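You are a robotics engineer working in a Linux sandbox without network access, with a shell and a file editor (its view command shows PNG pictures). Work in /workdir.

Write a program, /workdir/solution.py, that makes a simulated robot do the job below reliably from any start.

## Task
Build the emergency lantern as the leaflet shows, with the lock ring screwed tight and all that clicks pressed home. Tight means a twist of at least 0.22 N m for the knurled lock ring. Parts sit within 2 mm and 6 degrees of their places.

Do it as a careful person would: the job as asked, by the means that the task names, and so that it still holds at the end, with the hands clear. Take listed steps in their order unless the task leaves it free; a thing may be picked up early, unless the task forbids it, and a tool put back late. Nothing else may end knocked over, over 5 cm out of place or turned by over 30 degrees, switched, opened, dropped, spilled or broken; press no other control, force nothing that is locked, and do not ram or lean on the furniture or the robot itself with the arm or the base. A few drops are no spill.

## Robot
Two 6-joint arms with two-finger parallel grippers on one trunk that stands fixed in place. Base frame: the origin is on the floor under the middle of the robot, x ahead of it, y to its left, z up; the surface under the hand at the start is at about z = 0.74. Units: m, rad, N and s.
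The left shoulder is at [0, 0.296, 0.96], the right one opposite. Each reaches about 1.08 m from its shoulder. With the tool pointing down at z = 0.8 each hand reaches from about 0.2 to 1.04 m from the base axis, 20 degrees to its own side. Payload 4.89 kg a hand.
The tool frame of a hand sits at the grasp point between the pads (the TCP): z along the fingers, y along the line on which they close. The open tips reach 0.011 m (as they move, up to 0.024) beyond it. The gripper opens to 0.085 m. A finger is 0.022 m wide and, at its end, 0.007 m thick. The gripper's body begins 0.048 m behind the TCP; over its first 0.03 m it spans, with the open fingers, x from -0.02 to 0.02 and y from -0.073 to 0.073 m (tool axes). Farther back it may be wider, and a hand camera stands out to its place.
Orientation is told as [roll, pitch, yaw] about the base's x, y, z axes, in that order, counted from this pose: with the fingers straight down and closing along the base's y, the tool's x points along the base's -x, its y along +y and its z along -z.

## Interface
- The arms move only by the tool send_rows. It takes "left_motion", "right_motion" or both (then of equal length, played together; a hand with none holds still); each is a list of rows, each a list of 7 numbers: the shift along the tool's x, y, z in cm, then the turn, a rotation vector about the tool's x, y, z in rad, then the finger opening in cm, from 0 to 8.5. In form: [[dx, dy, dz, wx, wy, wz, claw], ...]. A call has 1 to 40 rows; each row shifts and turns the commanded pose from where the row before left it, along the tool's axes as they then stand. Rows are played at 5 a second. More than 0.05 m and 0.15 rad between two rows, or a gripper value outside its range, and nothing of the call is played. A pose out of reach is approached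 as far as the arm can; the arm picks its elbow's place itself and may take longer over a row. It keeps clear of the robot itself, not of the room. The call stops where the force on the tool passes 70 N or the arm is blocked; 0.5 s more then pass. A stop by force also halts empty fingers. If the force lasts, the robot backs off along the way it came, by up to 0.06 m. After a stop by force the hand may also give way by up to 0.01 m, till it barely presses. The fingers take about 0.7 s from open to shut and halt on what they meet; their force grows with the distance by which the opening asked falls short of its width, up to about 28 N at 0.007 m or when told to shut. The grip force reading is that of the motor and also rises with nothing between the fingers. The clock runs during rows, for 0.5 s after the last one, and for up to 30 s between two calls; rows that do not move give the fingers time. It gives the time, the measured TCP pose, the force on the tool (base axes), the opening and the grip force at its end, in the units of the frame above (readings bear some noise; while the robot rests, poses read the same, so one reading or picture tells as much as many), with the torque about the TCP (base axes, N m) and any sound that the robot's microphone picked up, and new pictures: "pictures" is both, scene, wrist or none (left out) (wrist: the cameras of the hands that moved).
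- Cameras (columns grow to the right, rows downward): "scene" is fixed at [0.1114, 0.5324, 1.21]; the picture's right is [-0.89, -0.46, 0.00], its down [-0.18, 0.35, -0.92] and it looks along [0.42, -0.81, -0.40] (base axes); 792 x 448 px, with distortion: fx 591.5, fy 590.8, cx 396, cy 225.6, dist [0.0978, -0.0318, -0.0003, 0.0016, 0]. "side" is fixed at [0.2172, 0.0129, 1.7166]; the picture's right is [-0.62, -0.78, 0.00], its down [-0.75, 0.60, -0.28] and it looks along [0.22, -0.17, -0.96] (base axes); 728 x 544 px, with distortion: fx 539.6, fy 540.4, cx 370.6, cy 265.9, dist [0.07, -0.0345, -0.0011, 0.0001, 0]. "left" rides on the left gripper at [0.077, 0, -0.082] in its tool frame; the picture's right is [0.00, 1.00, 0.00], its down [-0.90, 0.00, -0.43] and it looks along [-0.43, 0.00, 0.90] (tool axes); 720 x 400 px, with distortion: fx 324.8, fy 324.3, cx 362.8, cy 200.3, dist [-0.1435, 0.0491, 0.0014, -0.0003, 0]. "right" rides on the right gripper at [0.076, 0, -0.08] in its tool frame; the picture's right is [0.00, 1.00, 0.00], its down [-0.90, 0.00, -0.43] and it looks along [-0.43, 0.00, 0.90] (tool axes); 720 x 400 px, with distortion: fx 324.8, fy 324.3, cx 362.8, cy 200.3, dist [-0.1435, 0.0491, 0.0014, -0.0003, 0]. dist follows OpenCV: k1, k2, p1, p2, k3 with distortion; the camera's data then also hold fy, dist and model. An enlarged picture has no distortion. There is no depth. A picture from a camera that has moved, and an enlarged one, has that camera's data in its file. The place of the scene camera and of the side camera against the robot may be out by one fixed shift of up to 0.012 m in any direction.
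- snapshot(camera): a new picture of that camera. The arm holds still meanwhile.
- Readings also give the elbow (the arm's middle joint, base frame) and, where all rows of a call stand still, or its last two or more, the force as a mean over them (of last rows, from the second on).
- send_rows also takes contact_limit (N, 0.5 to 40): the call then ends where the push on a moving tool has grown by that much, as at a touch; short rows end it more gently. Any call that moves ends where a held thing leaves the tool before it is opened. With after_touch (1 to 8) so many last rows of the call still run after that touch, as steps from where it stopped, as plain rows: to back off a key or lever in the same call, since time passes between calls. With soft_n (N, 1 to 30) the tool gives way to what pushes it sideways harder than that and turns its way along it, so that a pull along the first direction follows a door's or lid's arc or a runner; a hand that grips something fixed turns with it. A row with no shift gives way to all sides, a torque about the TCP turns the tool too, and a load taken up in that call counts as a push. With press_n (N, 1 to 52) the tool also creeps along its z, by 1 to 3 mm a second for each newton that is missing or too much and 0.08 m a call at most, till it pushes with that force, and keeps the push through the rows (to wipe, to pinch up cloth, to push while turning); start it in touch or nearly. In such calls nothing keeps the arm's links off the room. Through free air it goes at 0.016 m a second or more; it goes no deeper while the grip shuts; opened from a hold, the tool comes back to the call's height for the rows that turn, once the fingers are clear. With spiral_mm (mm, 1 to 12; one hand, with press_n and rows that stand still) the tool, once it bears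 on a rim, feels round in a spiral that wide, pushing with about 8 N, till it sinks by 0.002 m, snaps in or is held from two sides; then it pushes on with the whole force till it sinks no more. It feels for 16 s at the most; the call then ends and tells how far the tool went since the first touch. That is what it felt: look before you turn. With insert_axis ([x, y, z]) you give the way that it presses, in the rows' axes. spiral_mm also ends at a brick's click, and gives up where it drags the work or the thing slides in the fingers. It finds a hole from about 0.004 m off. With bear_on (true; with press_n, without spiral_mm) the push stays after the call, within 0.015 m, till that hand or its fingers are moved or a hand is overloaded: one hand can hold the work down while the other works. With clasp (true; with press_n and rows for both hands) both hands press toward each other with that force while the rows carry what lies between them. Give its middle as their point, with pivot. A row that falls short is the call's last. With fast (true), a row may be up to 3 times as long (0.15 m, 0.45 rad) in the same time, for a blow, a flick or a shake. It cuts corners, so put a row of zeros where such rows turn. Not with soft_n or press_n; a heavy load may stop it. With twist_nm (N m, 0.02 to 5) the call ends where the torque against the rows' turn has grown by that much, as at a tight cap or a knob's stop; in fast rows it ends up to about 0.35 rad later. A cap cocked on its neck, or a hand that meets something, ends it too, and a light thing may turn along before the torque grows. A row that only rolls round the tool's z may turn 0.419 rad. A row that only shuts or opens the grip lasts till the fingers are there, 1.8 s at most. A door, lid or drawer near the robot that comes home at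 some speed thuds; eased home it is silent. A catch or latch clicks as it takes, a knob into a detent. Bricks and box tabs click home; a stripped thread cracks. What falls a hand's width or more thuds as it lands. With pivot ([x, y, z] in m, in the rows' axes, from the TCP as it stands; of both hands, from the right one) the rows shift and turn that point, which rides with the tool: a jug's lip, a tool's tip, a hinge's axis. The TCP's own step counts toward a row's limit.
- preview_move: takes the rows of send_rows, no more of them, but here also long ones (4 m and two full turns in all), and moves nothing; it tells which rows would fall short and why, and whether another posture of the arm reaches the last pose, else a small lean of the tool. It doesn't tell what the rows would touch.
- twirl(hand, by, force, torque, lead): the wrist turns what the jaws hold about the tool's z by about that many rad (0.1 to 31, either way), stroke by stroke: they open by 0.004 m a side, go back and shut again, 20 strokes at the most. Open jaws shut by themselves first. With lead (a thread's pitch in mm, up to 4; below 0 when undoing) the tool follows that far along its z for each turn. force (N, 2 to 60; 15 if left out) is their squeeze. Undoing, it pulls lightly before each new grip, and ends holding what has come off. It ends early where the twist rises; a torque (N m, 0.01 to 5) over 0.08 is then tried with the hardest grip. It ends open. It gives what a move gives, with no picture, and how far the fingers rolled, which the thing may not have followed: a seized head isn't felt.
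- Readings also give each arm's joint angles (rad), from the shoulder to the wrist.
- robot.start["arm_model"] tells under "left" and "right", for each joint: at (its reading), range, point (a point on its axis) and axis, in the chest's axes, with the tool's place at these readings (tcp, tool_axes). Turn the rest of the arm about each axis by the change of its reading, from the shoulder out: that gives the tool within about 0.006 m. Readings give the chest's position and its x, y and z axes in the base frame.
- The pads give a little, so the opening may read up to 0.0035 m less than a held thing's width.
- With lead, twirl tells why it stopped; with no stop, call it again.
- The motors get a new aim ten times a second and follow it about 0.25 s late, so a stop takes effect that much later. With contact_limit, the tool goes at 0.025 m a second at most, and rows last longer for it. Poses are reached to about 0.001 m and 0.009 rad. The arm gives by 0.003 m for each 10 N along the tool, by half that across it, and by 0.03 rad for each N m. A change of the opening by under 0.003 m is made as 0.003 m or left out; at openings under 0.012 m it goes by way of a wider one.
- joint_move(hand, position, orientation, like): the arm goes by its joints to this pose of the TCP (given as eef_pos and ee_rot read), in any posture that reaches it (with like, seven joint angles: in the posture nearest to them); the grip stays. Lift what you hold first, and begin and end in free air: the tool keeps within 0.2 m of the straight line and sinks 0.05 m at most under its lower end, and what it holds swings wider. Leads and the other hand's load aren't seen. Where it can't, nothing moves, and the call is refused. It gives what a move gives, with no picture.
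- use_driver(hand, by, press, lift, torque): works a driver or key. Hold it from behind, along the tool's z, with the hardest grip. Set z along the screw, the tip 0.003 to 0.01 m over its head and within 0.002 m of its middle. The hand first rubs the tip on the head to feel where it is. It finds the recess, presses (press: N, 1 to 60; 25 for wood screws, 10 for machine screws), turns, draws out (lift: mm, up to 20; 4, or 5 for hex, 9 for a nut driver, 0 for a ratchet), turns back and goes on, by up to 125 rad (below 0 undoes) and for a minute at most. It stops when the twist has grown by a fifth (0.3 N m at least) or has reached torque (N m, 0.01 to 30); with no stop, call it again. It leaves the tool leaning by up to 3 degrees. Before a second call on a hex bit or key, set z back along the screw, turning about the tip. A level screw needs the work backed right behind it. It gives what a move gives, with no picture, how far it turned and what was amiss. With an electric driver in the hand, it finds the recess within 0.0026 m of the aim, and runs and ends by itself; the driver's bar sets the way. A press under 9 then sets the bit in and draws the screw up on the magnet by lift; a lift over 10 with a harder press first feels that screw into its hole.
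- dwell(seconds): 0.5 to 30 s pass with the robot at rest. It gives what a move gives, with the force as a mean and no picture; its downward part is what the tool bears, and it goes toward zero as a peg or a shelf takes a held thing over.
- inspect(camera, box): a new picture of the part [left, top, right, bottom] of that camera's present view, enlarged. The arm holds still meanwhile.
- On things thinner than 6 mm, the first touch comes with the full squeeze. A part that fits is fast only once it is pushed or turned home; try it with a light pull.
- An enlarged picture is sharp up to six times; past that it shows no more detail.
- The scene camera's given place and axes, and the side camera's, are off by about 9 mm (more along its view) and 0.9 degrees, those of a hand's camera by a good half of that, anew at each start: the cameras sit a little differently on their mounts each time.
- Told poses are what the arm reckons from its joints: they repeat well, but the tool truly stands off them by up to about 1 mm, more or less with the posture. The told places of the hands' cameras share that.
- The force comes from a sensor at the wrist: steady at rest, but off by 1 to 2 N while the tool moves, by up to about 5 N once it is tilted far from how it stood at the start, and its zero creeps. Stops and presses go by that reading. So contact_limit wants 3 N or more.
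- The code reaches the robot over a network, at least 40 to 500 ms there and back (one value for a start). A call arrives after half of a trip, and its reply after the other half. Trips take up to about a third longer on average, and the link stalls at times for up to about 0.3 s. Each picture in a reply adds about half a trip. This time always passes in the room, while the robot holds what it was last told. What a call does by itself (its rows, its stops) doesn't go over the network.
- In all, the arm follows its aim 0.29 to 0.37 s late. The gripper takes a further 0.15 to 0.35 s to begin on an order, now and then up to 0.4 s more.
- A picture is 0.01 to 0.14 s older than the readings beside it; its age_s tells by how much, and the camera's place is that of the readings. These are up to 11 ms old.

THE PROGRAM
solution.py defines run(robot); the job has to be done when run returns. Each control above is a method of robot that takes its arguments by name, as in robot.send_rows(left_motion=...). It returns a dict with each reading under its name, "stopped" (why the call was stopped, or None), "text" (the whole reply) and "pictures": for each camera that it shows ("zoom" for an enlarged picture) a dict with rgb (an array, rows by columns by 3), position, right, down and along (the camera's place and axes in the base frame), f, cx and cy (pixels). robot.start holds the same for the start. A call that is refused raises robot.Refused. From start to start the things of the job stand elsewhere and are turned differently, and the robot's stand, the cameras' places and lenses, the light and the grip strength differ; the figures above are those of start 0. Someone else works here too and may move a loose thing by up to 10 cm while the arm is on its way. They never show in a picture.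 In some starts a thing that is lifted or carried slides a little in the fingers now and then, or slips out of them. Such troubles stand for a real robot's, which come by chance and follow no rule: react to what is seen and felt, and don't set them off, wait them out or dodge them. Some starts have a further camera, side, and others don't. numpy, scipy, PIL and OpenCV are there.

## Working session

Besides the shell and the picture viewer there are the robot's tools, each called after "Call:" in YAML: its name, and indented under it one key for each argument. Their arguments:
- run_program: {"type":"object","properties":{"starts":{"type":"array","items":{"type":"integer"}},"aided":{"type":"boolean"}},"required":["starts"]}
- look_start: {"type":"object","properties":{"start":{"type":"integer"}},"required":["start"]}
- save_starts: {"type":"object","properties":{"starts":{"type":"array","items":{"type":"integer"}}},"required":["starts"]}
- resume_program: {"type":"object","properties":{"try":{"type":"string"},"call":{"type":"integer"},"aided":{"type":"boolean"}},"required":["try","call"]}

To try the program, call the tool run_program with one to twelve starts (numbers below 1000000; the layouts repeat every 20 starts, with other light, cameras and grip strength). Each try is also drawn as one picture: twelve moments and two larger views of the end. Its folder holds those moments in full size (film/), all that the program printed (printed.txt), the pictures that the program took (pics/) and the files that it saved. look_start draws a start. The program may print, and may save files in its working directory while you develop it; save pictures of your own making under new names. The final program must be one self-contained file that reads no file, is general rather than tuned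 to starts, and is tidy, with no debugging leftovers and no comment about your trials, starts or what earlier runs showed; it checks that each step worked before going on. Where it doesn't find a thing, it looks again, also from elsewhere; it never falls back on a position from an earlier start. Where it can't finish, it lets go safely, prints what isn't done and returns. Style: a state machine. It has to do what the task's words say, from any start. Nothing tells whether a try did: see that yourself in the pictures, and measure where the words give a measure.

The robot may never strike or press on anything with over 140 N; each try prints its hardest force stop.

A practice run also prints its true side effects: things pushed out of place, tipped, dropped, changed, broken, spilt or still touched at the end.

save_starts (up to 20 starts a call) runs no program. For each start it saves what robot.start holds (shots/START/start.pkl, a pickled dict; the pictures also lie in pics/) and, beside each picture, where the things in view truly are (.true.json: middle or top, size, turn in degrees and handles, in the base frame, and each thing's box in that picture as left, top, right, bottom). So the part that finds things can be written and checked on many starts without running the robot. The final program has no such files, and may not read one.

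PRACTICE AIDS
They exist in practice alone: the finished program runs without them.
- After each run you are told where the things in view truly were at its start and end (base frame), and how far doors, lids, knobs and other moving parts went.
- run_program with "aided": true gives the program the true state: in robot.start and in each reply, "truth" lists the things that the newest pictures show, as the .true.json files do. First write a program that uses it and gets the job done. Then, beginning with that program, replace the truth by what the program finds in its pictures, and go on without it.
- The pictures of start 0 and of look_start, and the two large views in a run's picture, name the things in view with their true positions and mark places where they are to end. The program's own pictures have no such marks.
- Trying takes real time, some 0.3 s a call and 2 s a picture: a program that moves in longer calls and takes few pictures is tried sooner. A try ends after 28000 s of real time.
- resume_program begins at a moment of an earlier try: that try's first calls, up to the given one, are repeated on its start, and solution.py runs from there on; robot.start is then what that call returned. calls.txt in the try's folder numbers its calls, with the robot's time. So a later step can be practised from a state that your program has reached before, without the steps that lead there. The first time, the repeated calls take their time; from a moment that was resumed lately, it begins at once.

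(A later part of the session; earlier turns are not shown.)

Call:
run_program:
  starts: [365,366,367,368,369,370,371,372,373,374]

```text
start 365: the program ran to its end; ended at 1529 s after 671 calls; force stops 0; side effects: none; picture: runs/038_start365/film.png
truly, at the start (base frame, m): lantern chassis middle [0.498, -0.139, 0.755], turned -45.0 degrees; blue battery block middle [0.495, 0.132, 0.764], turned -90.0 degrees; red driver card middle [0.492, 0.032, 0.767], turned -90.0 degrees; rocker switch panel middle [0.411, 0.142, 0.762], turned -90.0 degrees; charging jack panel middle [0.422, 0.039, 0.762], turned 31.0 degrees; finned diode block middle [0.382, -0.237, 0.757], turned -5.0 degrees; lamp reflector middle [0.44, -0.275, 0.755], turned 101.0 degrees; white diffuser dome middle [0.597, -0.48, 0.772], turned -65.0 degrees; lantern relay middle [0.612, -0.046, 0.757], turned -25.0 degrees; slotted lantern shell middle [0.605, 0.078, 0.775], turned -7.0 degrees; lantern deck middle [0.56, -0.357, 0.762], turned -90.0 degrees; knurled lock ring middle [0.466, -0.384, 0.752], turned -69.0 degrees; orange dimmer knob middle [0.397, -0.357, 0.753], turned -90.0 degrees; yellow lantern fuse middle [0.527, -0.478, 0.746], turned -86.0 degrees; lantern handle middle [0.625, -0.357, 0.794], turned -90.0 degrees; lantern body parts board middle [0.505, 0.077, 0.75], turned -90.0 degrees
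truly, at the end (base frame, m): lantern chassis middle [0.435, -0.13, 0.755], turned 0.0 degrees; blue battery block middle [0.41, -0.119, 0.771], turned 0.0 degrees; red driver card middle [0.409, -0.141, 0.774], turned 0.0 degrees; rocker switch panel middle [0.405, -0.156, 0.79], turned -1.0 degrees; charging jack panel middle [0.465, -0.156, 0.79], turned -1.0 degrees; finned diode block middle [0.436, -0.13, 0.827], turned -40.0 degrees; lamp reflector middle [0.435, -0.13, 0.841], turned 102.0 degrees; white diffuser dome middle [0.435, -0.13, 0.848], turned -140.0 degrees; lantern relay middle [0.472, -0.123, 0.773], turned 0.0 degrees; slotted lantern shell middle [0.435, -0.13, 0.777], turned -1.0 degrees; lantern deck middle [0.435, -0.13, 0.817], turned -1.0 degrees; knurled lock ring middle [0.435, -0.13, 0.821], turned -52.0 degrees; orange dimmer knob middle [0.477, -0.131, 0.824], turned -66.0 degrees; yellow lantern fuse middle [0.392, -0.129, 0.832], turned 179.0 degrees; lantern handle middle [0.435, -0.13, 0.863], turned -1.0 degrees; lantern lamp parts board middle [0.505, -0.357, 0.75], turned -90.0 degrees
pick: the chassis is not where it was
The lantern is built.

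start 366: the program ran to its end; ended at 1482 s after 622 calls; force stops 0; side effects: none; picture: runs/038_start366/film.png
truly, at the start (base frame, m): lantern chassis middle [0.738, -0.155, 0.755], turned -23.0 degrees; blue battery block middle [0.695, 0.132, 0.764], turned -90.0 degrees; red driver card middle [0.692, 0.032, 0.767], turned -90.0 degrees; rocker switch panel middle [0.644, 0.164, 0.762], turned 115.0 degrees; charging jack panel middle [0.611, 0.072, 0.762], turned -90.0 degrees; finned diode block middle [0.561, -0.254, 0.756], turned -28.0 degrees; lamp reflector middle [0.812, -0.248, 0.755], turned 77.0 degrees; white diffuser dome middle [0.67, -0.349, 0.773], turned -90.0 degrees; lantern relay middle [0.695, 0.207, 0.754], turned -7.0 degrees; slotted lantern shell middle [0.785, 0.124, 0.775], turned -76.0 degrees; lantern deck middle [0.76, -0.357, 0.762], turned -90.0 degrees; knurled lock ring middle [0.739, -0.494, 0.75], turned -176.0 degrees; orange dimmer knob middle [0.627, -0.481, 0.747], turned 55.0 degrees; yellow lantern fuse middle [0.683, -0.443, 0.75], turned -145.0 degrees; lantern handle middle [0.825, -0.357, 0.794], turned -90.0 degrees; lantern body parts board middle [0.705, 0.077, 0.75], turned -90.0 degrees
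truly, at the end (base frame, m): lantern chassis middle [0.636, -0.131, 0.755], turned 0.0 degrees; blue battery block middle [0.61, -0.119, 0.771], turned 0.0 degrees; red driver card middle [0.61, -0.141, 0.774], turned 0.0 degrees; rocker switch panel middle [0.606, -0.157, 0.79], turned 0.0 degrees; charging jack panel middle [0.665, -0.157, 0.79], turned 0.0 degrees; finned diode block middle [0.636, -0.13, 0.827], turned -13.0 degrees; lamp reflector middle [0.635, -0.13, 0.841], turned 122.0 degrees; white diffuser dome middle [0.636, -0.13, 0.848], turned -66.0 degrees; lantern relay middle [0.672, -0.124, 0.773], turned 0.0 degrees; slotted lantern shell middle [0.636, -0.131, 0.777], turned 0.0 degrees; lantern deck middle [0.636, -0.131, 0.817], turned 0.0 degrees; knurled lock ring middle [0.636, -0.131, 0.821], turned -87.0 degrees; orange dimmer knob middle [0.678, -0.13, 0.824], turned -37.0 degrees; yellow lantern fuse middle [0.593, -0.131, 0.832], turned -180.0 degrees; lantern handle middle [0.636, -0.131, 0.863], turned 0.0 degrees
The lantern is built.

start 367: the program ran to its end; ended at 1455 s after 656 calls; force stops 0; side effects: none; picture: runs/038_start367/film.png
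truly, at the start (base frame, m): lantern chassis middle [0.761, -0.149, 0.755], turned -160.0 degrees; blue battery block middle [0.632, 0.037, 0.764], turned -173.0 degrees; red driver card middle [0.69, 0.033, 0.767], turned -90.0 degrees; rocker switch panel middle [0.606, 0.186, 0.762], turned -28.0 degrees; charging jack panel middle [0.707, 0.188, 0.762], turned -171.0 degrees; finned diode block middle [0.557, -0.292, 0.756], turned -12.0 degrees; lamp reflector middle [0.65, -0.248, 0.755], turned -110.0 degrees; white diffuser dome middle [0.653, -0.332, 0.773], turned 146.0 degrees; lantern relay middle [0.591, -0.024, 0.758], turned 26.0 degrees; slotted lantern shell middle [0.851, 0.119, 0.773], turned -94.0 degrees; lantern deck middle [0.76, -0.357, 0.762], turned -90.0 degrees; knurled lock ring middle [0.608, -0.479, 0.751], turned 34.0 degrees; orange dimmer knob middle [0.597, -0.357, 0.753], turned -90.0 degrees; yellow lantern fuse middle [0.729, -0.451, 0.75], turned 52.0 degrees; lantern handle middle [0.825, -0.357, 0.794], turned -90.0 degrees; lantern lamp parts board middle [0.705, -0.357, 0.75], turned -90.0 degrees
truly, at the end (base frame, m): lantern chassis middle [0.634, -0.129, 0.755], turned 1.0 degrees; blue battery block middle [0.608, -0.119, 0.771], turned 1.0 degrees; red driver card middle [0.607, -0.141, 0.774], turned 1.0 degrees; rocker switch panel middle [0.604, -0.157, 0.79], turned 1.0 degrees; charging jack panel middle [0.664, -0.155, 0.79], turned 2.0 degrees; finned diode block middle [0.634, -0.13, 0.827], turned 8.0 degrees; lamp reflector middle [0.633, -0.13, 0.841], turned -122.0 degrees; white diffuser dome middle [0.634, -0.13, 0.848], turned 167.0 degrees; lantern relay middle [0.669, -0.122, 0.773], turned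 1.0 degrees; slotted lantern shell middle [0.634, -0.129, 0.777], turned 1.0 degrees; lantern deck middle [0.634, -0.129, 0.817], turned 1.0 degrees; knurled lock ring middle [0.634, -0.129, 0.821], turned 114.0 degrees; orange dimmer knob middle [0.675, -0.128, 0.824], turned -75.0 degrees; yellow lantern fuse middle [0.591, -0.13, 0.832], turned -179.0 degrees; lantern handle middle [0.634, -0.129, 0.863], turned 2.0 degrees
The lantern is built.

start 368: the program ran to its end; ended at 1752 s after 715 calls; force stops 0; side effects: none; picture: runs/038_start368/film.png
truly, at the start (base frame, m): lantern chassis middle [0.666, -0.144, 0.755], turned -85.0 degrees; blue battery block middle [0.648, 0.16, 0.764], turned 71.0 degrees; red driver card middle [0.642, 0.032, 0.767], turned -90.0 degrees; rocker switch panel middle [0.594, 0.126, 0.762], turned 15.0 degrees; charging jack panel middle [0.695, 0.18, 0.762], turned 56.0 degrees; finned diode block middle [0.531, -0.296, 0.759], turned -169.0 degrees; lamp reflector middle [0.62, -0.277, 0.755], turned -90.0 degrees; white diffuser dome middle [0.644, -0.338, 0.773], turned -89.0 degrees; lantern relay middle [0.512, -0.032, 0.756], turned -127.0 degrees; slotted lantern shell middle [0.729, 0.043, 0.775], turned 113.0 degrees; lantern deck middle [0.71, -0.357, 0.762], turned -90.0 degrees; knurled lock ring middle [0.641, -0.492, 0.75], turned -162.0 degrees; orange dimmer knob middle [0.609, -0.396, 0.753], turned 8.0 degrees; yellow lantern fuse middle [0.733, -0.463, 0.75], turned -67.0 degrees; lantern handle middle [0.775, -0.357, 0.794], turned -90.0 degrees; lantern lamp parts board middle [0.655, -0.357, 0.75], turned -90.0 degrees
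truly, at the end (base frame, m): lantern chassis middle [0.585, -0.128, 0.755], turned -1.0 degrees; blue battery block middle [0.559, -0.117, 0.771], turned -1.0 degrees; red driver card middle [0.558, -0.139, 0.774], turned -1.0 degrees; rocker switch panel middle [0.555, -0.154, 0.79], turned -1.0 degrees; charging jack panel middle [0.614, -0.155, 0.79], turned -1.0 degrees; finned diode block middle [0.585, -0.128, 0.827], turned -159.0 degrees; lamp reflector middle [0.585, -0.127, 0.841], turned -47.0 degrees; white diffuser dome middle [0.585, -0.128, 0.848], turned -76.0 degrees; lantern relay middle [0.621, -0.122, 0.773], turned 179.0 degrees; slotted lantern shell middle [0.585, -0.128, 0.777], turned -1.0 degrees; lantern deck middle [0.585, -0.128, 0.817], turned -1.0 degrees; knurled lock ring middle [0.585, -0.128, 0.821], turned -72.0 degrees; orange dimmer knob middle [0.627, -0.129, 0.824], turned 6.0 degrees; yellow lantern fuse middle [0.542, -0.127, 0.832], turned 179.0 degrees; lantern handle middle [0.585, -0.128, 0.863], turned -2.0 degrees
locate: the fuse is not where it was
The lantern is built.

start 369: the program ran to its end; ended at 2104 s after 785 calls; force stops 0; side effects: none; picture: runs/038_start369/film.png
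truly, at the start (base frame, m): lantern chassis middle [0.66, -0.1, 0.755], turned -11.0 degrees; blue battery block middle [0.552, 0.197, 0.764], turned 164.0 degrees; red driver card middle [0.592, 0.055, 0.767], turned -84.0 degrees; rocker switch panel middle [0.547, 0.122, 0.762], turned -107.0 degrees; charging jack panel middle [0.508, 0.087, 0.762], turned -84.0 degrees; finned diode block middle [0.467, -0.246, 0.756], turned -99.0 degrees; lamp reflector middle [0.477, -0.463, 0.755], turned 90.0 degrees; white diffuser dome middle [0.571, -0.348, 0.773], turned -94.0 degrees; lantern relay middle [0.47, 0.026, 0.758], turned -24.0 degrees; slotted lantern shell middle [0.736, 0.032, 0.774], turned -82.0 degrees; lantern deck middle [0.66, -0.362, 0.762], turned -94.0 degrees; knurled lock ring middle [0.645, -0.474, 0.752], turned -9.0 degrees; orange dimmer knob middle [0.525, -0.301, 0.753], turned 50.0 degrees; yellow lantern fuse middle [0.593, -0.303, 0.75], turned -64.0 degrees; lantern handle middle [0.725, -0.367, 0.794], turned -94.0 degrees; lantern lamp parts board middle [0.605, -0.359, 0.75], turned -94.0 degrees
truly, at the end (base frame, m): lantern chassis middle [0.531, -0.118, 0.755], turned 0.0 degrees; blue battery block middle [0.506, -0.107, 0.771], turned 0.0 degrees; red driver card middle [0.505, -0.129, 0.774], turned 0.0 degrees; rocker switch panel middle [0.502, -0.145, 0.79], turned -1.0 degrees; charging jack panel middle [0.561, -0.144, 0.79], turned 0.0 degrees; finned diode block middle [0.531, -0.119, 0.827], turned -85.0 degrees; lamp reflector middle [0.531, -0.119, 0.841], turned 175.0 degrees; white diffuser dome middle [0.531, -0.119, 0.848], turned -67.0 degrees; lantern relay middle [0.567, -0.111, 0.773], turned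 0.0 degrees; slotted lantern shell middle [0.531, -0.118, 0.777], turned 0.0 degrees; lantern deck middle [0.531, -0.118, 0.817], turned 0.0 degrees; knurled lock ring middle [0.531, -0.118, 0.821], turned 63.0 degrees; orange dimmer knob middle [0.573, -0.119, 0.824], turned 47.0 degrees; yellow lantern fuse middle [0.488, -0.118, 0.832], turned 180.0 degrees; lantern handle middle [0.531, -0.118, 0.863], turned 0.0 degrees
insert: the card does not go into its seat
insert: the card does not go into its seat
insert: the jack is not where it was
The lantern is built.

start 370: the program ran to its end; ended at 1501 s after 644 calls; force stops 0; side effects: none; picture: runs/038_start370/film.png
truly, at the start (base frame, m): lantern chassis middle [0.615, -0.189, 0.755], turned 48.0 degrees; blue battery block middle [0.582, 0.102, 0.764], turned -58.0 degrees; red driver card middle [0.594, -0.023, 0.767], turned -90.0 degrees; rocker switch panel middle [0.527, 0.108, 0.762], turned 163.0 degrees; charging jack panel middle [0.536, 0.023, 0.762], turned 45.0 degrees; finned diode block middle [0.521, -0.341, 0.759], turned -20.0 degrees; lamp reflector middle [0.484, -0.281, 0.753], turned 104.0 degrees; white diffuser dome middle [0.592, -0.348, 0.773], turned 172.0 degrees; lantern relay middle [0.488, 0.003, 0.758], turned -149.0 degrees; slotted lantern shell middle [0.706, -0.017, 0.775], turned 119.0 degrees; lantern deck middle [0.66, -0.407, 0.762], turned -90.0 degrees; knurled lock ring middle [0.598, -0.537, 0.75], turned 121.0 degrees; orange dimmer knob middle [0.598, -0.437, 0.753], turned 120.0 degrees; yellow lantern fuse middle [0.532, -0.447, 0.75], turned -106.0 degrees; lantern handle middle [0.725, -0.407, 0.794], turned -90.0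 degrees; lantern lamp parts board middle [0.605, -0.407, 0.75], turned -90.0 degrees
truly, at the end (base frame, m): lantern chassis middle [0.536, -0.182, 0.755], turned 2.0 degrees; blue battery block middle [0.51, -0.172, 0.771], turned 2.0 degrees; red driver card middle [0.51, -0.194, 0.774], turned 2.0 degrees; rocker switch panel middle [0.507, -0.21, 0.79], turned 2.0 degrees; charging jack panel middle [0.567, -0.207, 0.79], turned 2.0 degrees; finned diode block middle [0.536, -0.182, 0.827], turned 5.0 degrees; lamp reflector middle [0.536, -0.181, 0.841], turned 80.0 degrees; white diffuser dome middle [0.536, -0.182, 0.848], turned -168.0 degrees; lantern relay middle [0.572, -0.174, 0.773], turned 2.0 degrees; slotted lantern shell middle [0.536, -0.182, 0.777], turned 2.0 degrees; lantern deck middle [0.536, -0.182, 0.817], turned 2.0 degrees; knurled lock ring middle [0.536, -0.182, 0.821], turned -169.0 degrees; orange dimmer knob middle [0.578, -0.181, 0.824], turned 140.0 degrees; yellow lantern fuse middle [0.493, -0.183, 0.832], turned -178.0 degrees; lantern handle middle [0.536, -0.182, 0.863], turned 2.0 degrees
locate: the ring is not where it was
The lantern is built.

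start 371: the program ran to its end; ended at 2079 s after 768 calls; force stops 0; side effects: none; picture: runs/038_start371/film.png
truly, at the start (base frame, m): lantern chassis middle [0.655, -0.166, 0.755], turned -7.0 degrees; blue battery block middle [0.668, 0.134, 0.764], turned 22.0 degrees; red driver card middle [0.592, -0.018, 0.767], turned -90.0 degrees; rocker switch panel middle [0.54, 0.078, 0.762], turned 141.0 degrees; charging jack panel middle [0.6, 0.157, 0.749], turned 126.0 degrees; finned diode block middle [0.489, -0.294, 0.759], turned 6.0 degrees; lamp reflector middle [0.57, -0.327, 0.755], turned -90.0 degrees; white diffuser dome middle [0.582, -0.397, 0.773], turned 38.0 degrees; lantern relay middle [0.511, -0.098, 0.757], turned 19.0 degrees; slotted lantern shell middle [0.691, -0.029, 0.775], turned -24.0 degrees; lantern deck middle [0.66, -0.407, 0.762], turned -90.0 degrees; knurled lock ring middle [0.509, -0.537, 0.75], turned 108.0 degrees; orange dimmer knob middle [0.515, -0.44, 0.753], turned -141.0 degrees; yellow lantern fuse middle [0.584, -0.542, 0.744], turned 14.0 degrees; lantern handle middle [0.725, -0.407, 0.794], turned -90.0 degrees; lantern body parts board middle [0.605, 0.027, 0.75], turned -90.0 degrees
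truly, at the end (base frame, m): lantern chassis middle [0.535, -0.181, 0.755], turned -1.0 degrees; blue battery block middle [0.51, -0.17, 0.771], turned -1.0 degrees; red driver card middle [0.509, -0.191, 0.774], turned -1.0 degrees; rocker switch panel middle [0.505, -0.207, 0.79], turned -1.0 degrees; charging jack panel middle [0.565, -0.207, 0.79], turned -1.0 degrees; finned diode block middle [0.536, -0.181, 0.827], turned 17.0 degrees; lamp reflector middle [0.536, -0.181, 0.841], turned -46.0 degrees; white diffuser dome middle [0.535, -0.181, 0.848], turned 57.0 degrees; lantern relay middle [0.572, -0.174, 0.773], turned 179.0 degrees; slotted lantern shell middle [0.535, -0.181, 0.777], turned -1.0 degrees; lantern deck middle [0.535, -0.18, 0.817], turned -1.0 degrees; knurled lock ring middle [0.535, -0.18, 0.821], turned -154.0 degrees; orange dimmer knob middle [0.577, -0.181, 0.824], turned -78.0 degrees; yellow lantern fuse middle [0.492, -0.18, 0.832], turned 179.0 degrees; lantern handle middle [0.535, -0.18, 0.863], turned -1.0 degrees
locate: the rocker is not where it was
The lantern is built.

start 372: the program ran to its end; ended at 1339 s after 645 calls; force stops 0; side effects: lantern shell is still touched; picture: runs/038_start372/film.png
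truly, at the start (base frame, m): lantern chassis middle [0.808, -0.14, 0.755], turned -98.0 degrees; blue battery block middle [0.861, 0.027, 0.764], turned -129.0 degrees; red driver card middle [0.792, 0.032, 0.767], turned -90.0 degrees; rocker switch panel middle [0.741, 0.186, 0.762], turned -53.0 degrees; charging jack panel middle [0.798, 0.138, 0.762], turned 141.0 degrees; finned diode block middle [0.707, -0.257, 0.759], turned 13.0 degrees; lamp reflector middle [0.77, -0.277, 0.755], turned -90.0 degrees; white diffuser dome middle [0.77, -0.349, 0.773], turned -90.0 degrees; lantern relay middle [0.689, -0.031, 0.758], turned 72.0 degrees; slotted lantern shell middle [0.894, 0.145, 0.775], turned -73.0 degrees; lantern deck middle [0.86, -0.357, 0.762], turned -90.0 degrees; knurled lock ring middle [0.806, -0.475, 0.752], turned 176.0 degrees; orange dimmer knob middle [0.697, -0.357, 0.753], turned -90.0 degrees; yellow lantern fuse middle [0.87, -0.473, 0.75], turned -84.0 degrees; lantern handle middle [0.925, -0.357, 0.794], turned -90.0 degrees; lantern body parts board middle [0.805, 0.077, 0.75], turned -90.0 degrees
truly, at the end (base frame, m): lantern chassis middle [0.738, -0.128, 0.755], turned -1.0 degrees; blue battery block middle [0.712, -0.119, 0.772], turned -1.0 degrees; red driver card middle [0.712, -0.138, 0.774], turned -1.0 degrees; rocker switch panel middle [0.741, 0.186, 0.762], turned -53.0 degrees; charging jack panel middle [0.798, 0.138, 0.762], turned 141.0 degrees; finned diode block middle [0.707, -0.257, 0.759], turned 13.0 degrees; lamp reflector middle [0.77, -0.277, 0.755], turned -90.0 degrees; white diffuser dome middle [0.77, -0.349, 0.773], turned -90.0 degrees; lantern relay middle [0.774, -0.121, 0.773],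 turned 179.0 degrees; slotted lantern shell middle [0.309, -0.419, 1.085], turned 0.0 degrees; lantern deck middle [0.86, -0.357, 0.762], turned -90.0 degrees; knurled lock ring middle [0.806, -0.475, 0.752], turned 176.0 degrees; orange dimmer knob middle [0.697, -0.357, 0.753], turned -90.0 degrees; yellow lantern fuse middle [0.87, -0.473, 0.75], turned -84.0 degrees; lantern handle middle [0.925, -0.357, 0.794], turned -90.0 degrees
insert: the shell does not go into its seat
fasten: the hand falls short of its aim
fasten: the shell does not click home
find_lantern: the lantern is nowhere to be seen
find_lantern: the lantern is nowhere to be seen
find_lantern: the lantern is nowhere to be seen
find_lantern: the lantern is nowhere to be seen
find_lantern: the lantern is nowhere to be seen
find_lantern: the lantern is nowhere to be seen
find_lantern: the lantern is nowhere to be seen
Not fitted: shell, rocker, jack, deck, diode, reflector, dome, ring, fuse, knob, handle

start 373: the program ran to its end; ended at 1570 s after 663 calls; force stops 0; side effects: none; picture: runs/038_start373/film.png
truly, at the start (base frame, m): lantern chassis middle [0.611, -0.144, 0.755], turned -76.0 degrees; blue battery block middle [0.627, 0.171, 0.764], turned 170.0 degrees; red driver card middle [0.542, 0.032, 0.767], turned -90.0 degrees; rocker switch panel middle [0.501, 0.106, 0.762], turned -122.0 degrees; charging jack panel middle [0.593, 0.064, 0.762], turned 15.0 degrees; finned diode block middle [0.445, -0.257, 0.759], turned 79.0 degrees; lamp reflector middle [0.52, -0.277, 0.755], turned -90.0 degrees; white diffuser dome middle [0.52, -0.349, 0.773], turned -90.0 degrees; lantern relay middle [0.419, 0.184, 0.758], turned 32.0 degrees; slotted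 lantern shell middle [0.656, 0.0, 0.775], turned 174.0 degrees; lantern deck middle [0.61, -0.357, 0.762], turned -90.0 degrees; knurled lock ring middle [0.492, -0.473, 0.752], turned 157.0 degrees; orange dimmer knob middle [0.492, -0.41, 0.753], turned 2.0 degrees; yellow lantern fuse middle [0.649, -0.486, 0.747], turned -123.0 degrees; lantern handle middle [0.675, -0.357, 0.794], turned -90.0 degrees; lantern lamp parts board middle [0.555, -0.357, 0.75], turned -90.0 degrees
truly, at the end (base frame, m): lantern chassis middle [0.486, -0.13, 0.755], turned 0.0 degrees; blue battery block middle [0.459, -0.119, 0.771], turned 0.0 degrees; red driver card middle [0.459, -0.141, 0.774], turned 0.0 degrees; rocker switch panel middle [0.456, -0.157, 0.79], turned 0.0 degrees; charging jack panel middle [0.515, -0.156, 0.79], turned 0.0 degrees; finned diode block middle [0.486, -0.13, 0.827], turned 92.0 degrees; lamp reflector middle [0.486, -0.129, 0.841], turned -93.0 degrees; white diffuser dome middle [0.486, -0.13, 0.848], turned -65.0 degrees; lantern relay middle [0.522, -0.123, 0.773], turned 0.0 degrees; slotted lantern shell middle [0.486, -0.13, 0.777], turned 0.0 degrees; lantern deck middle [0.486, -0.13, 0.817], turned -1.0 degrees; knurled lock ring middle [0.486, -0.13, 0.821], turned -116.0 degrees; orange dimmer knob middle [0.528, -0.13, 0.824], turned -4.0 degrees; yellow lantern fuse middle [0.443, -0.13, 0.832], turned 179.0 degrees; lantern handle middle [0.486, -0.13, 0.863], turned -1.0 degrees
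The lantern is built.

start 374: the program ran to its end; ended at 1645 s after 643 calls; force stops 0; side effects: none; picture: runs/038_start374/film.png
truly, at the start (base frame, m): lantern chassis middle [0.608, -0.249, 0.755], turned 92.0 degrees; blue battery block middle [0.561, 0.096, 0.763], turned 129.0 degrees; red driver card middle [0.542, -0.07, 0.767], turned -89.0 degrees; rocker switch panel middle [0.473, 0.11, 0.748], turned 25.0 degrees; charging jack panel middle [0.559, -0.016, 0.762], turned -28.0 degrees; finned diode block middle [0.457, -0.386, 0.759], turned -95.0 degrees; lamp reflector middle [0.474, -0.332, 0.753], turned 167.0 degrees; white diffuser dome middle [0.539, -0.427, 0.773], turned 173.0 degrees; lantern relay middle [0.484, -0.129, 0.758], turned 158.0 degrees; slotted lantern shell middle [0.683, -0.087, 0.773], turned 86.0 degrees; lantern deck middle [0.614, -0.469, 0.762], turned -95.0 degrees; knurled lock ring middle [0.522, -0.56, 0.752], turned -109.0 degrees; orange dimmer knob middle [0.45, -0.489, 0.753], turned 63.0 degrees; yellow lantern fuse middle [0.446, -0.525, 0.764], turned -95.0 degrees; lantern handle middle [0.679, -0.474, 0.794], turned -95.0 degrees; lantern body parts board middle [0.554, -0.025, 0.75], turned -89.0 degrees
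truly, at the end (base frame, m): lantern chassis middle [0.485, -0.21, 0.755], turned 0.0 degrees; blue battery block middle [0.459, -0.2, 0.771], turned 0.0 degrees; red driver card middle [0.459, -0.221, 0.774], turned 0.0 degrees; rocker switch panel middle [0.456, -0.237, 0.79], turned 0.0 degrees; charging jack panel middle [0.515, -0.236, 0.79], turned 0.0 degrees; finned diode block middle [0.485, -0.21, 0.827], turned -100.0 degrees; lamp reflector middle [0.485, -0.211, 0.841], turned 127.0 degrees; white diffuser dome middle [0.485, -0.21, 0.848], turned -149.0 degrees; lantern relay middle [0.521, -0.202, 0.773], turned -180.0 degrees; slotted lantern shell middle [0.485, -0.21, 0.777], turned 0.0 degrees; lantern deck middle [0.485, -0.21, 0.817], turned 0.0 degrees; knurled lock ring middle [0.485, -0.21, 0.821], turned -72.0 degrees; orange dimmer knob middle [0.527, -0.21, 0.824], turned 139.0 degrees; yellow lantern fuse middle [0.442, -0.21, 0.832], turned 0.0 degrees; lantern handle middle [0.485, -0.21, 0.863], turned 1.0 degrees
The lantern is built.
```

View /workdir/runs/038_start372/film.png

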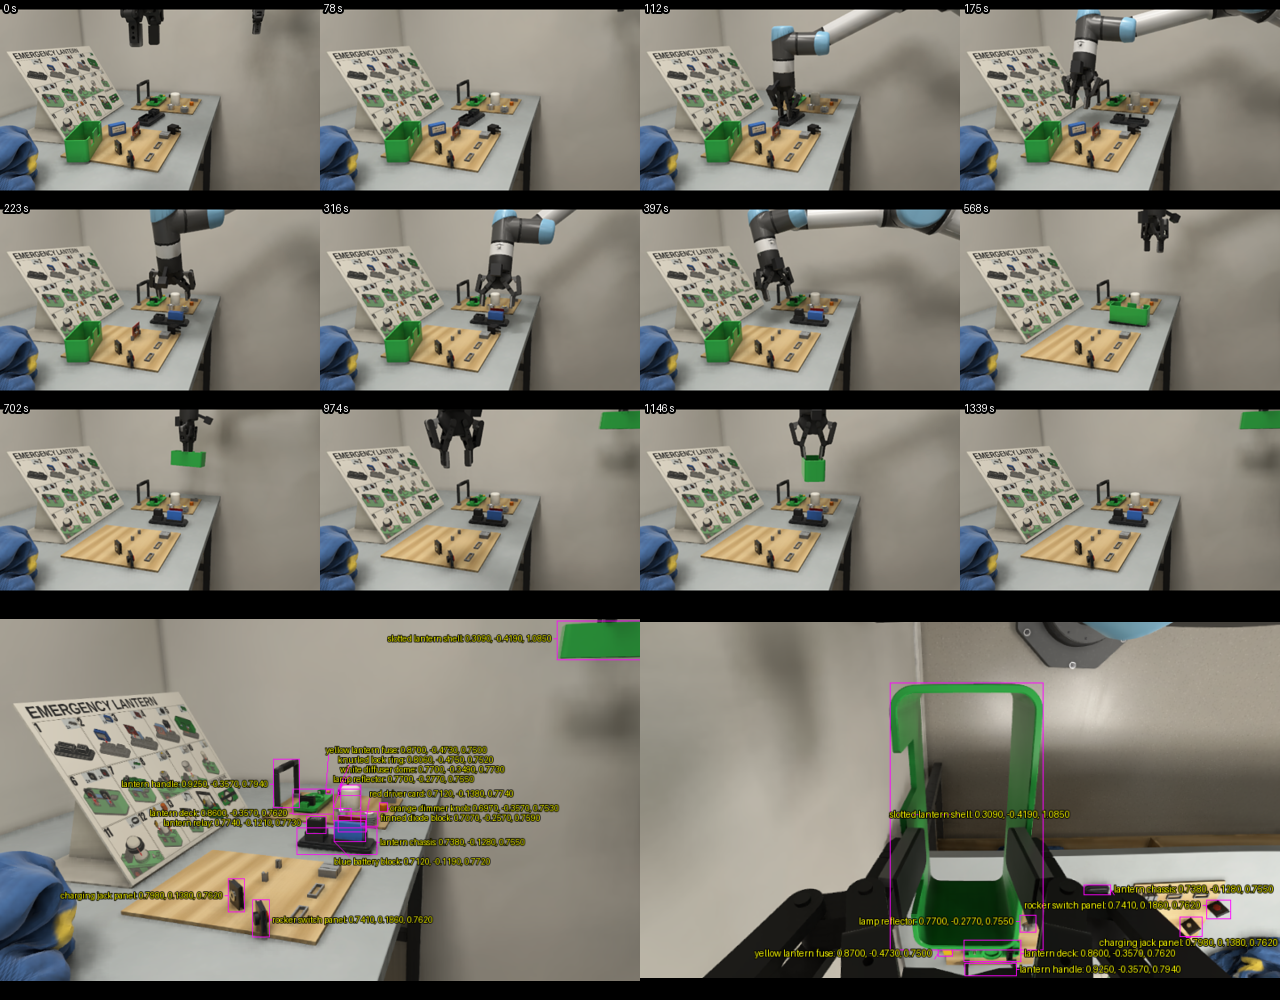

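```bash
cd /workdir; cmp solution.py runs/038_start372/solution.py && echo same; ls runs/038_start372/film; ls runs/038_start372/pics | grep png | sed 's/_zoom.png//' | sort -n | tr '\n' ' ' | cut -c1-900; echo; awk '$2>380 && $2<640' runs/038_start372/calls.txt | sed 's/ s send_rows/m/; s/ s inspect/P/' | tr '\n' ';' | cut -c1-2200
```

```text
same
00_0s.png
01_78s.png
02_112s.png
03_175s.png
04_223s.png
05_316s.png
06_397s.png
07_568s.png
08_702s.png
09_974s.png
10_1146s.png
11_1339s.png
000_left.png 000_right.png 000_scene.png 000_side.png 002 003 004 005 008 009 010 011 012 013 017 018 021 022 024 025 028 029 033 034 036 037 041 044 047 050 055 058 061 071 073 076 079 081 084 087 091 095 097 098 102 108 109 111 112 116 118 121 123 127 131 133 134 137 143 144 146 148 151 154 156 158 162 166 169 170 174 190 191 194 195 198 200 203 205 209 212 215 216 219 229 230 233 235 267 268 270 271 273 274 291 292 294 295 297 298 300 301 304 305 307 308 311 312 314 315 317 318 320 321 323 325 327 328 331 332 334 335 337 338 340 341 344 345 347 348 350 351 353 354 356 357 359 360 363 364 366 367 370 371 373 374 376 377 379 380 382 383 385 386 390 391 393 394 396 397 399 400 402 403 405 406 408 409 411 412 415 416 418 419 421 422 424 425 428 429 431 432 434 435 438 439 441 442 444 445 448 449 451 452 454 455 457 458 460 461 463 464 467 468 470 471 473 474 476 477 479 480 482 483 486 48

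156 381.3m;157 382.7m;158 385.7m;159 387.3m;160 389.6m;161 389.8P;162 390.1P;163 396.6m;164 396.8P;165 397.1P;166 404.1m;167 409.4m;168 409.6P;169 415.6m;170 415.8P;171 420.4m;172 420.6P;173 425.5m;174 425.7P;175 427.2m;176 430.8m;177 433.2m;178 433.4P;179 436.2m;180 437.7m;181 437.9P;182 444.5m;183 444.7P;184 445.0P;185 448.3m;186 449.9m;187 450.1P;188 459.3m;189 461.4m;190 464.1m;191 465.6m;192 483.1m;193 484.7m;194 487.1m;195 489.0m;196 489.2P;197 489.6P;198 492.9m;199 494.3m;200 494.5P;201 497.8m;202 497.9P;203 504.9m;204 506.9m;205 509.8m;206 511.2m;207 516.9m;208 518.5m;209 520.5m;210 522.8m;211 525.0m;212 526.4m;213 528.4m;214 532.0m;215 534.3m;216 536.4m;217 538.4m;218 539.9m;219 542.9m;220 544.3m;221 545.7m;222 547.1m;223 549.1m;224 552.9m;225 554.3m;226 555.7m;227 557.7m;228 559.6m;229 564.5m;230 568.0m;231 568.2P;232 568.5P;233 571.5m;234 571.6P;235 572.0P;236 575.1m;237 575.3P;238 575.6P;239 582.6m;240 584.2m;241 586.5m;242 589.2m;243 590.6m;244 592.0m;245 593.5m;246 595.4m;247 598.3m;248 599.7m;249 601.1m;250 602.5m;251 605.7m;252 607.4m;253 610.3m;254 610.5P;255 610.8P;256 613.8m;257 614.0P;258 614.3P;259 617.5m;260 617.6P;261 618.0P;262 628.6m;263 628.8P;264 629.1P;265 632.0m;266 632.2P;267 632.5P;268 635.7m;269 635.9P;270 636.2P;
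```

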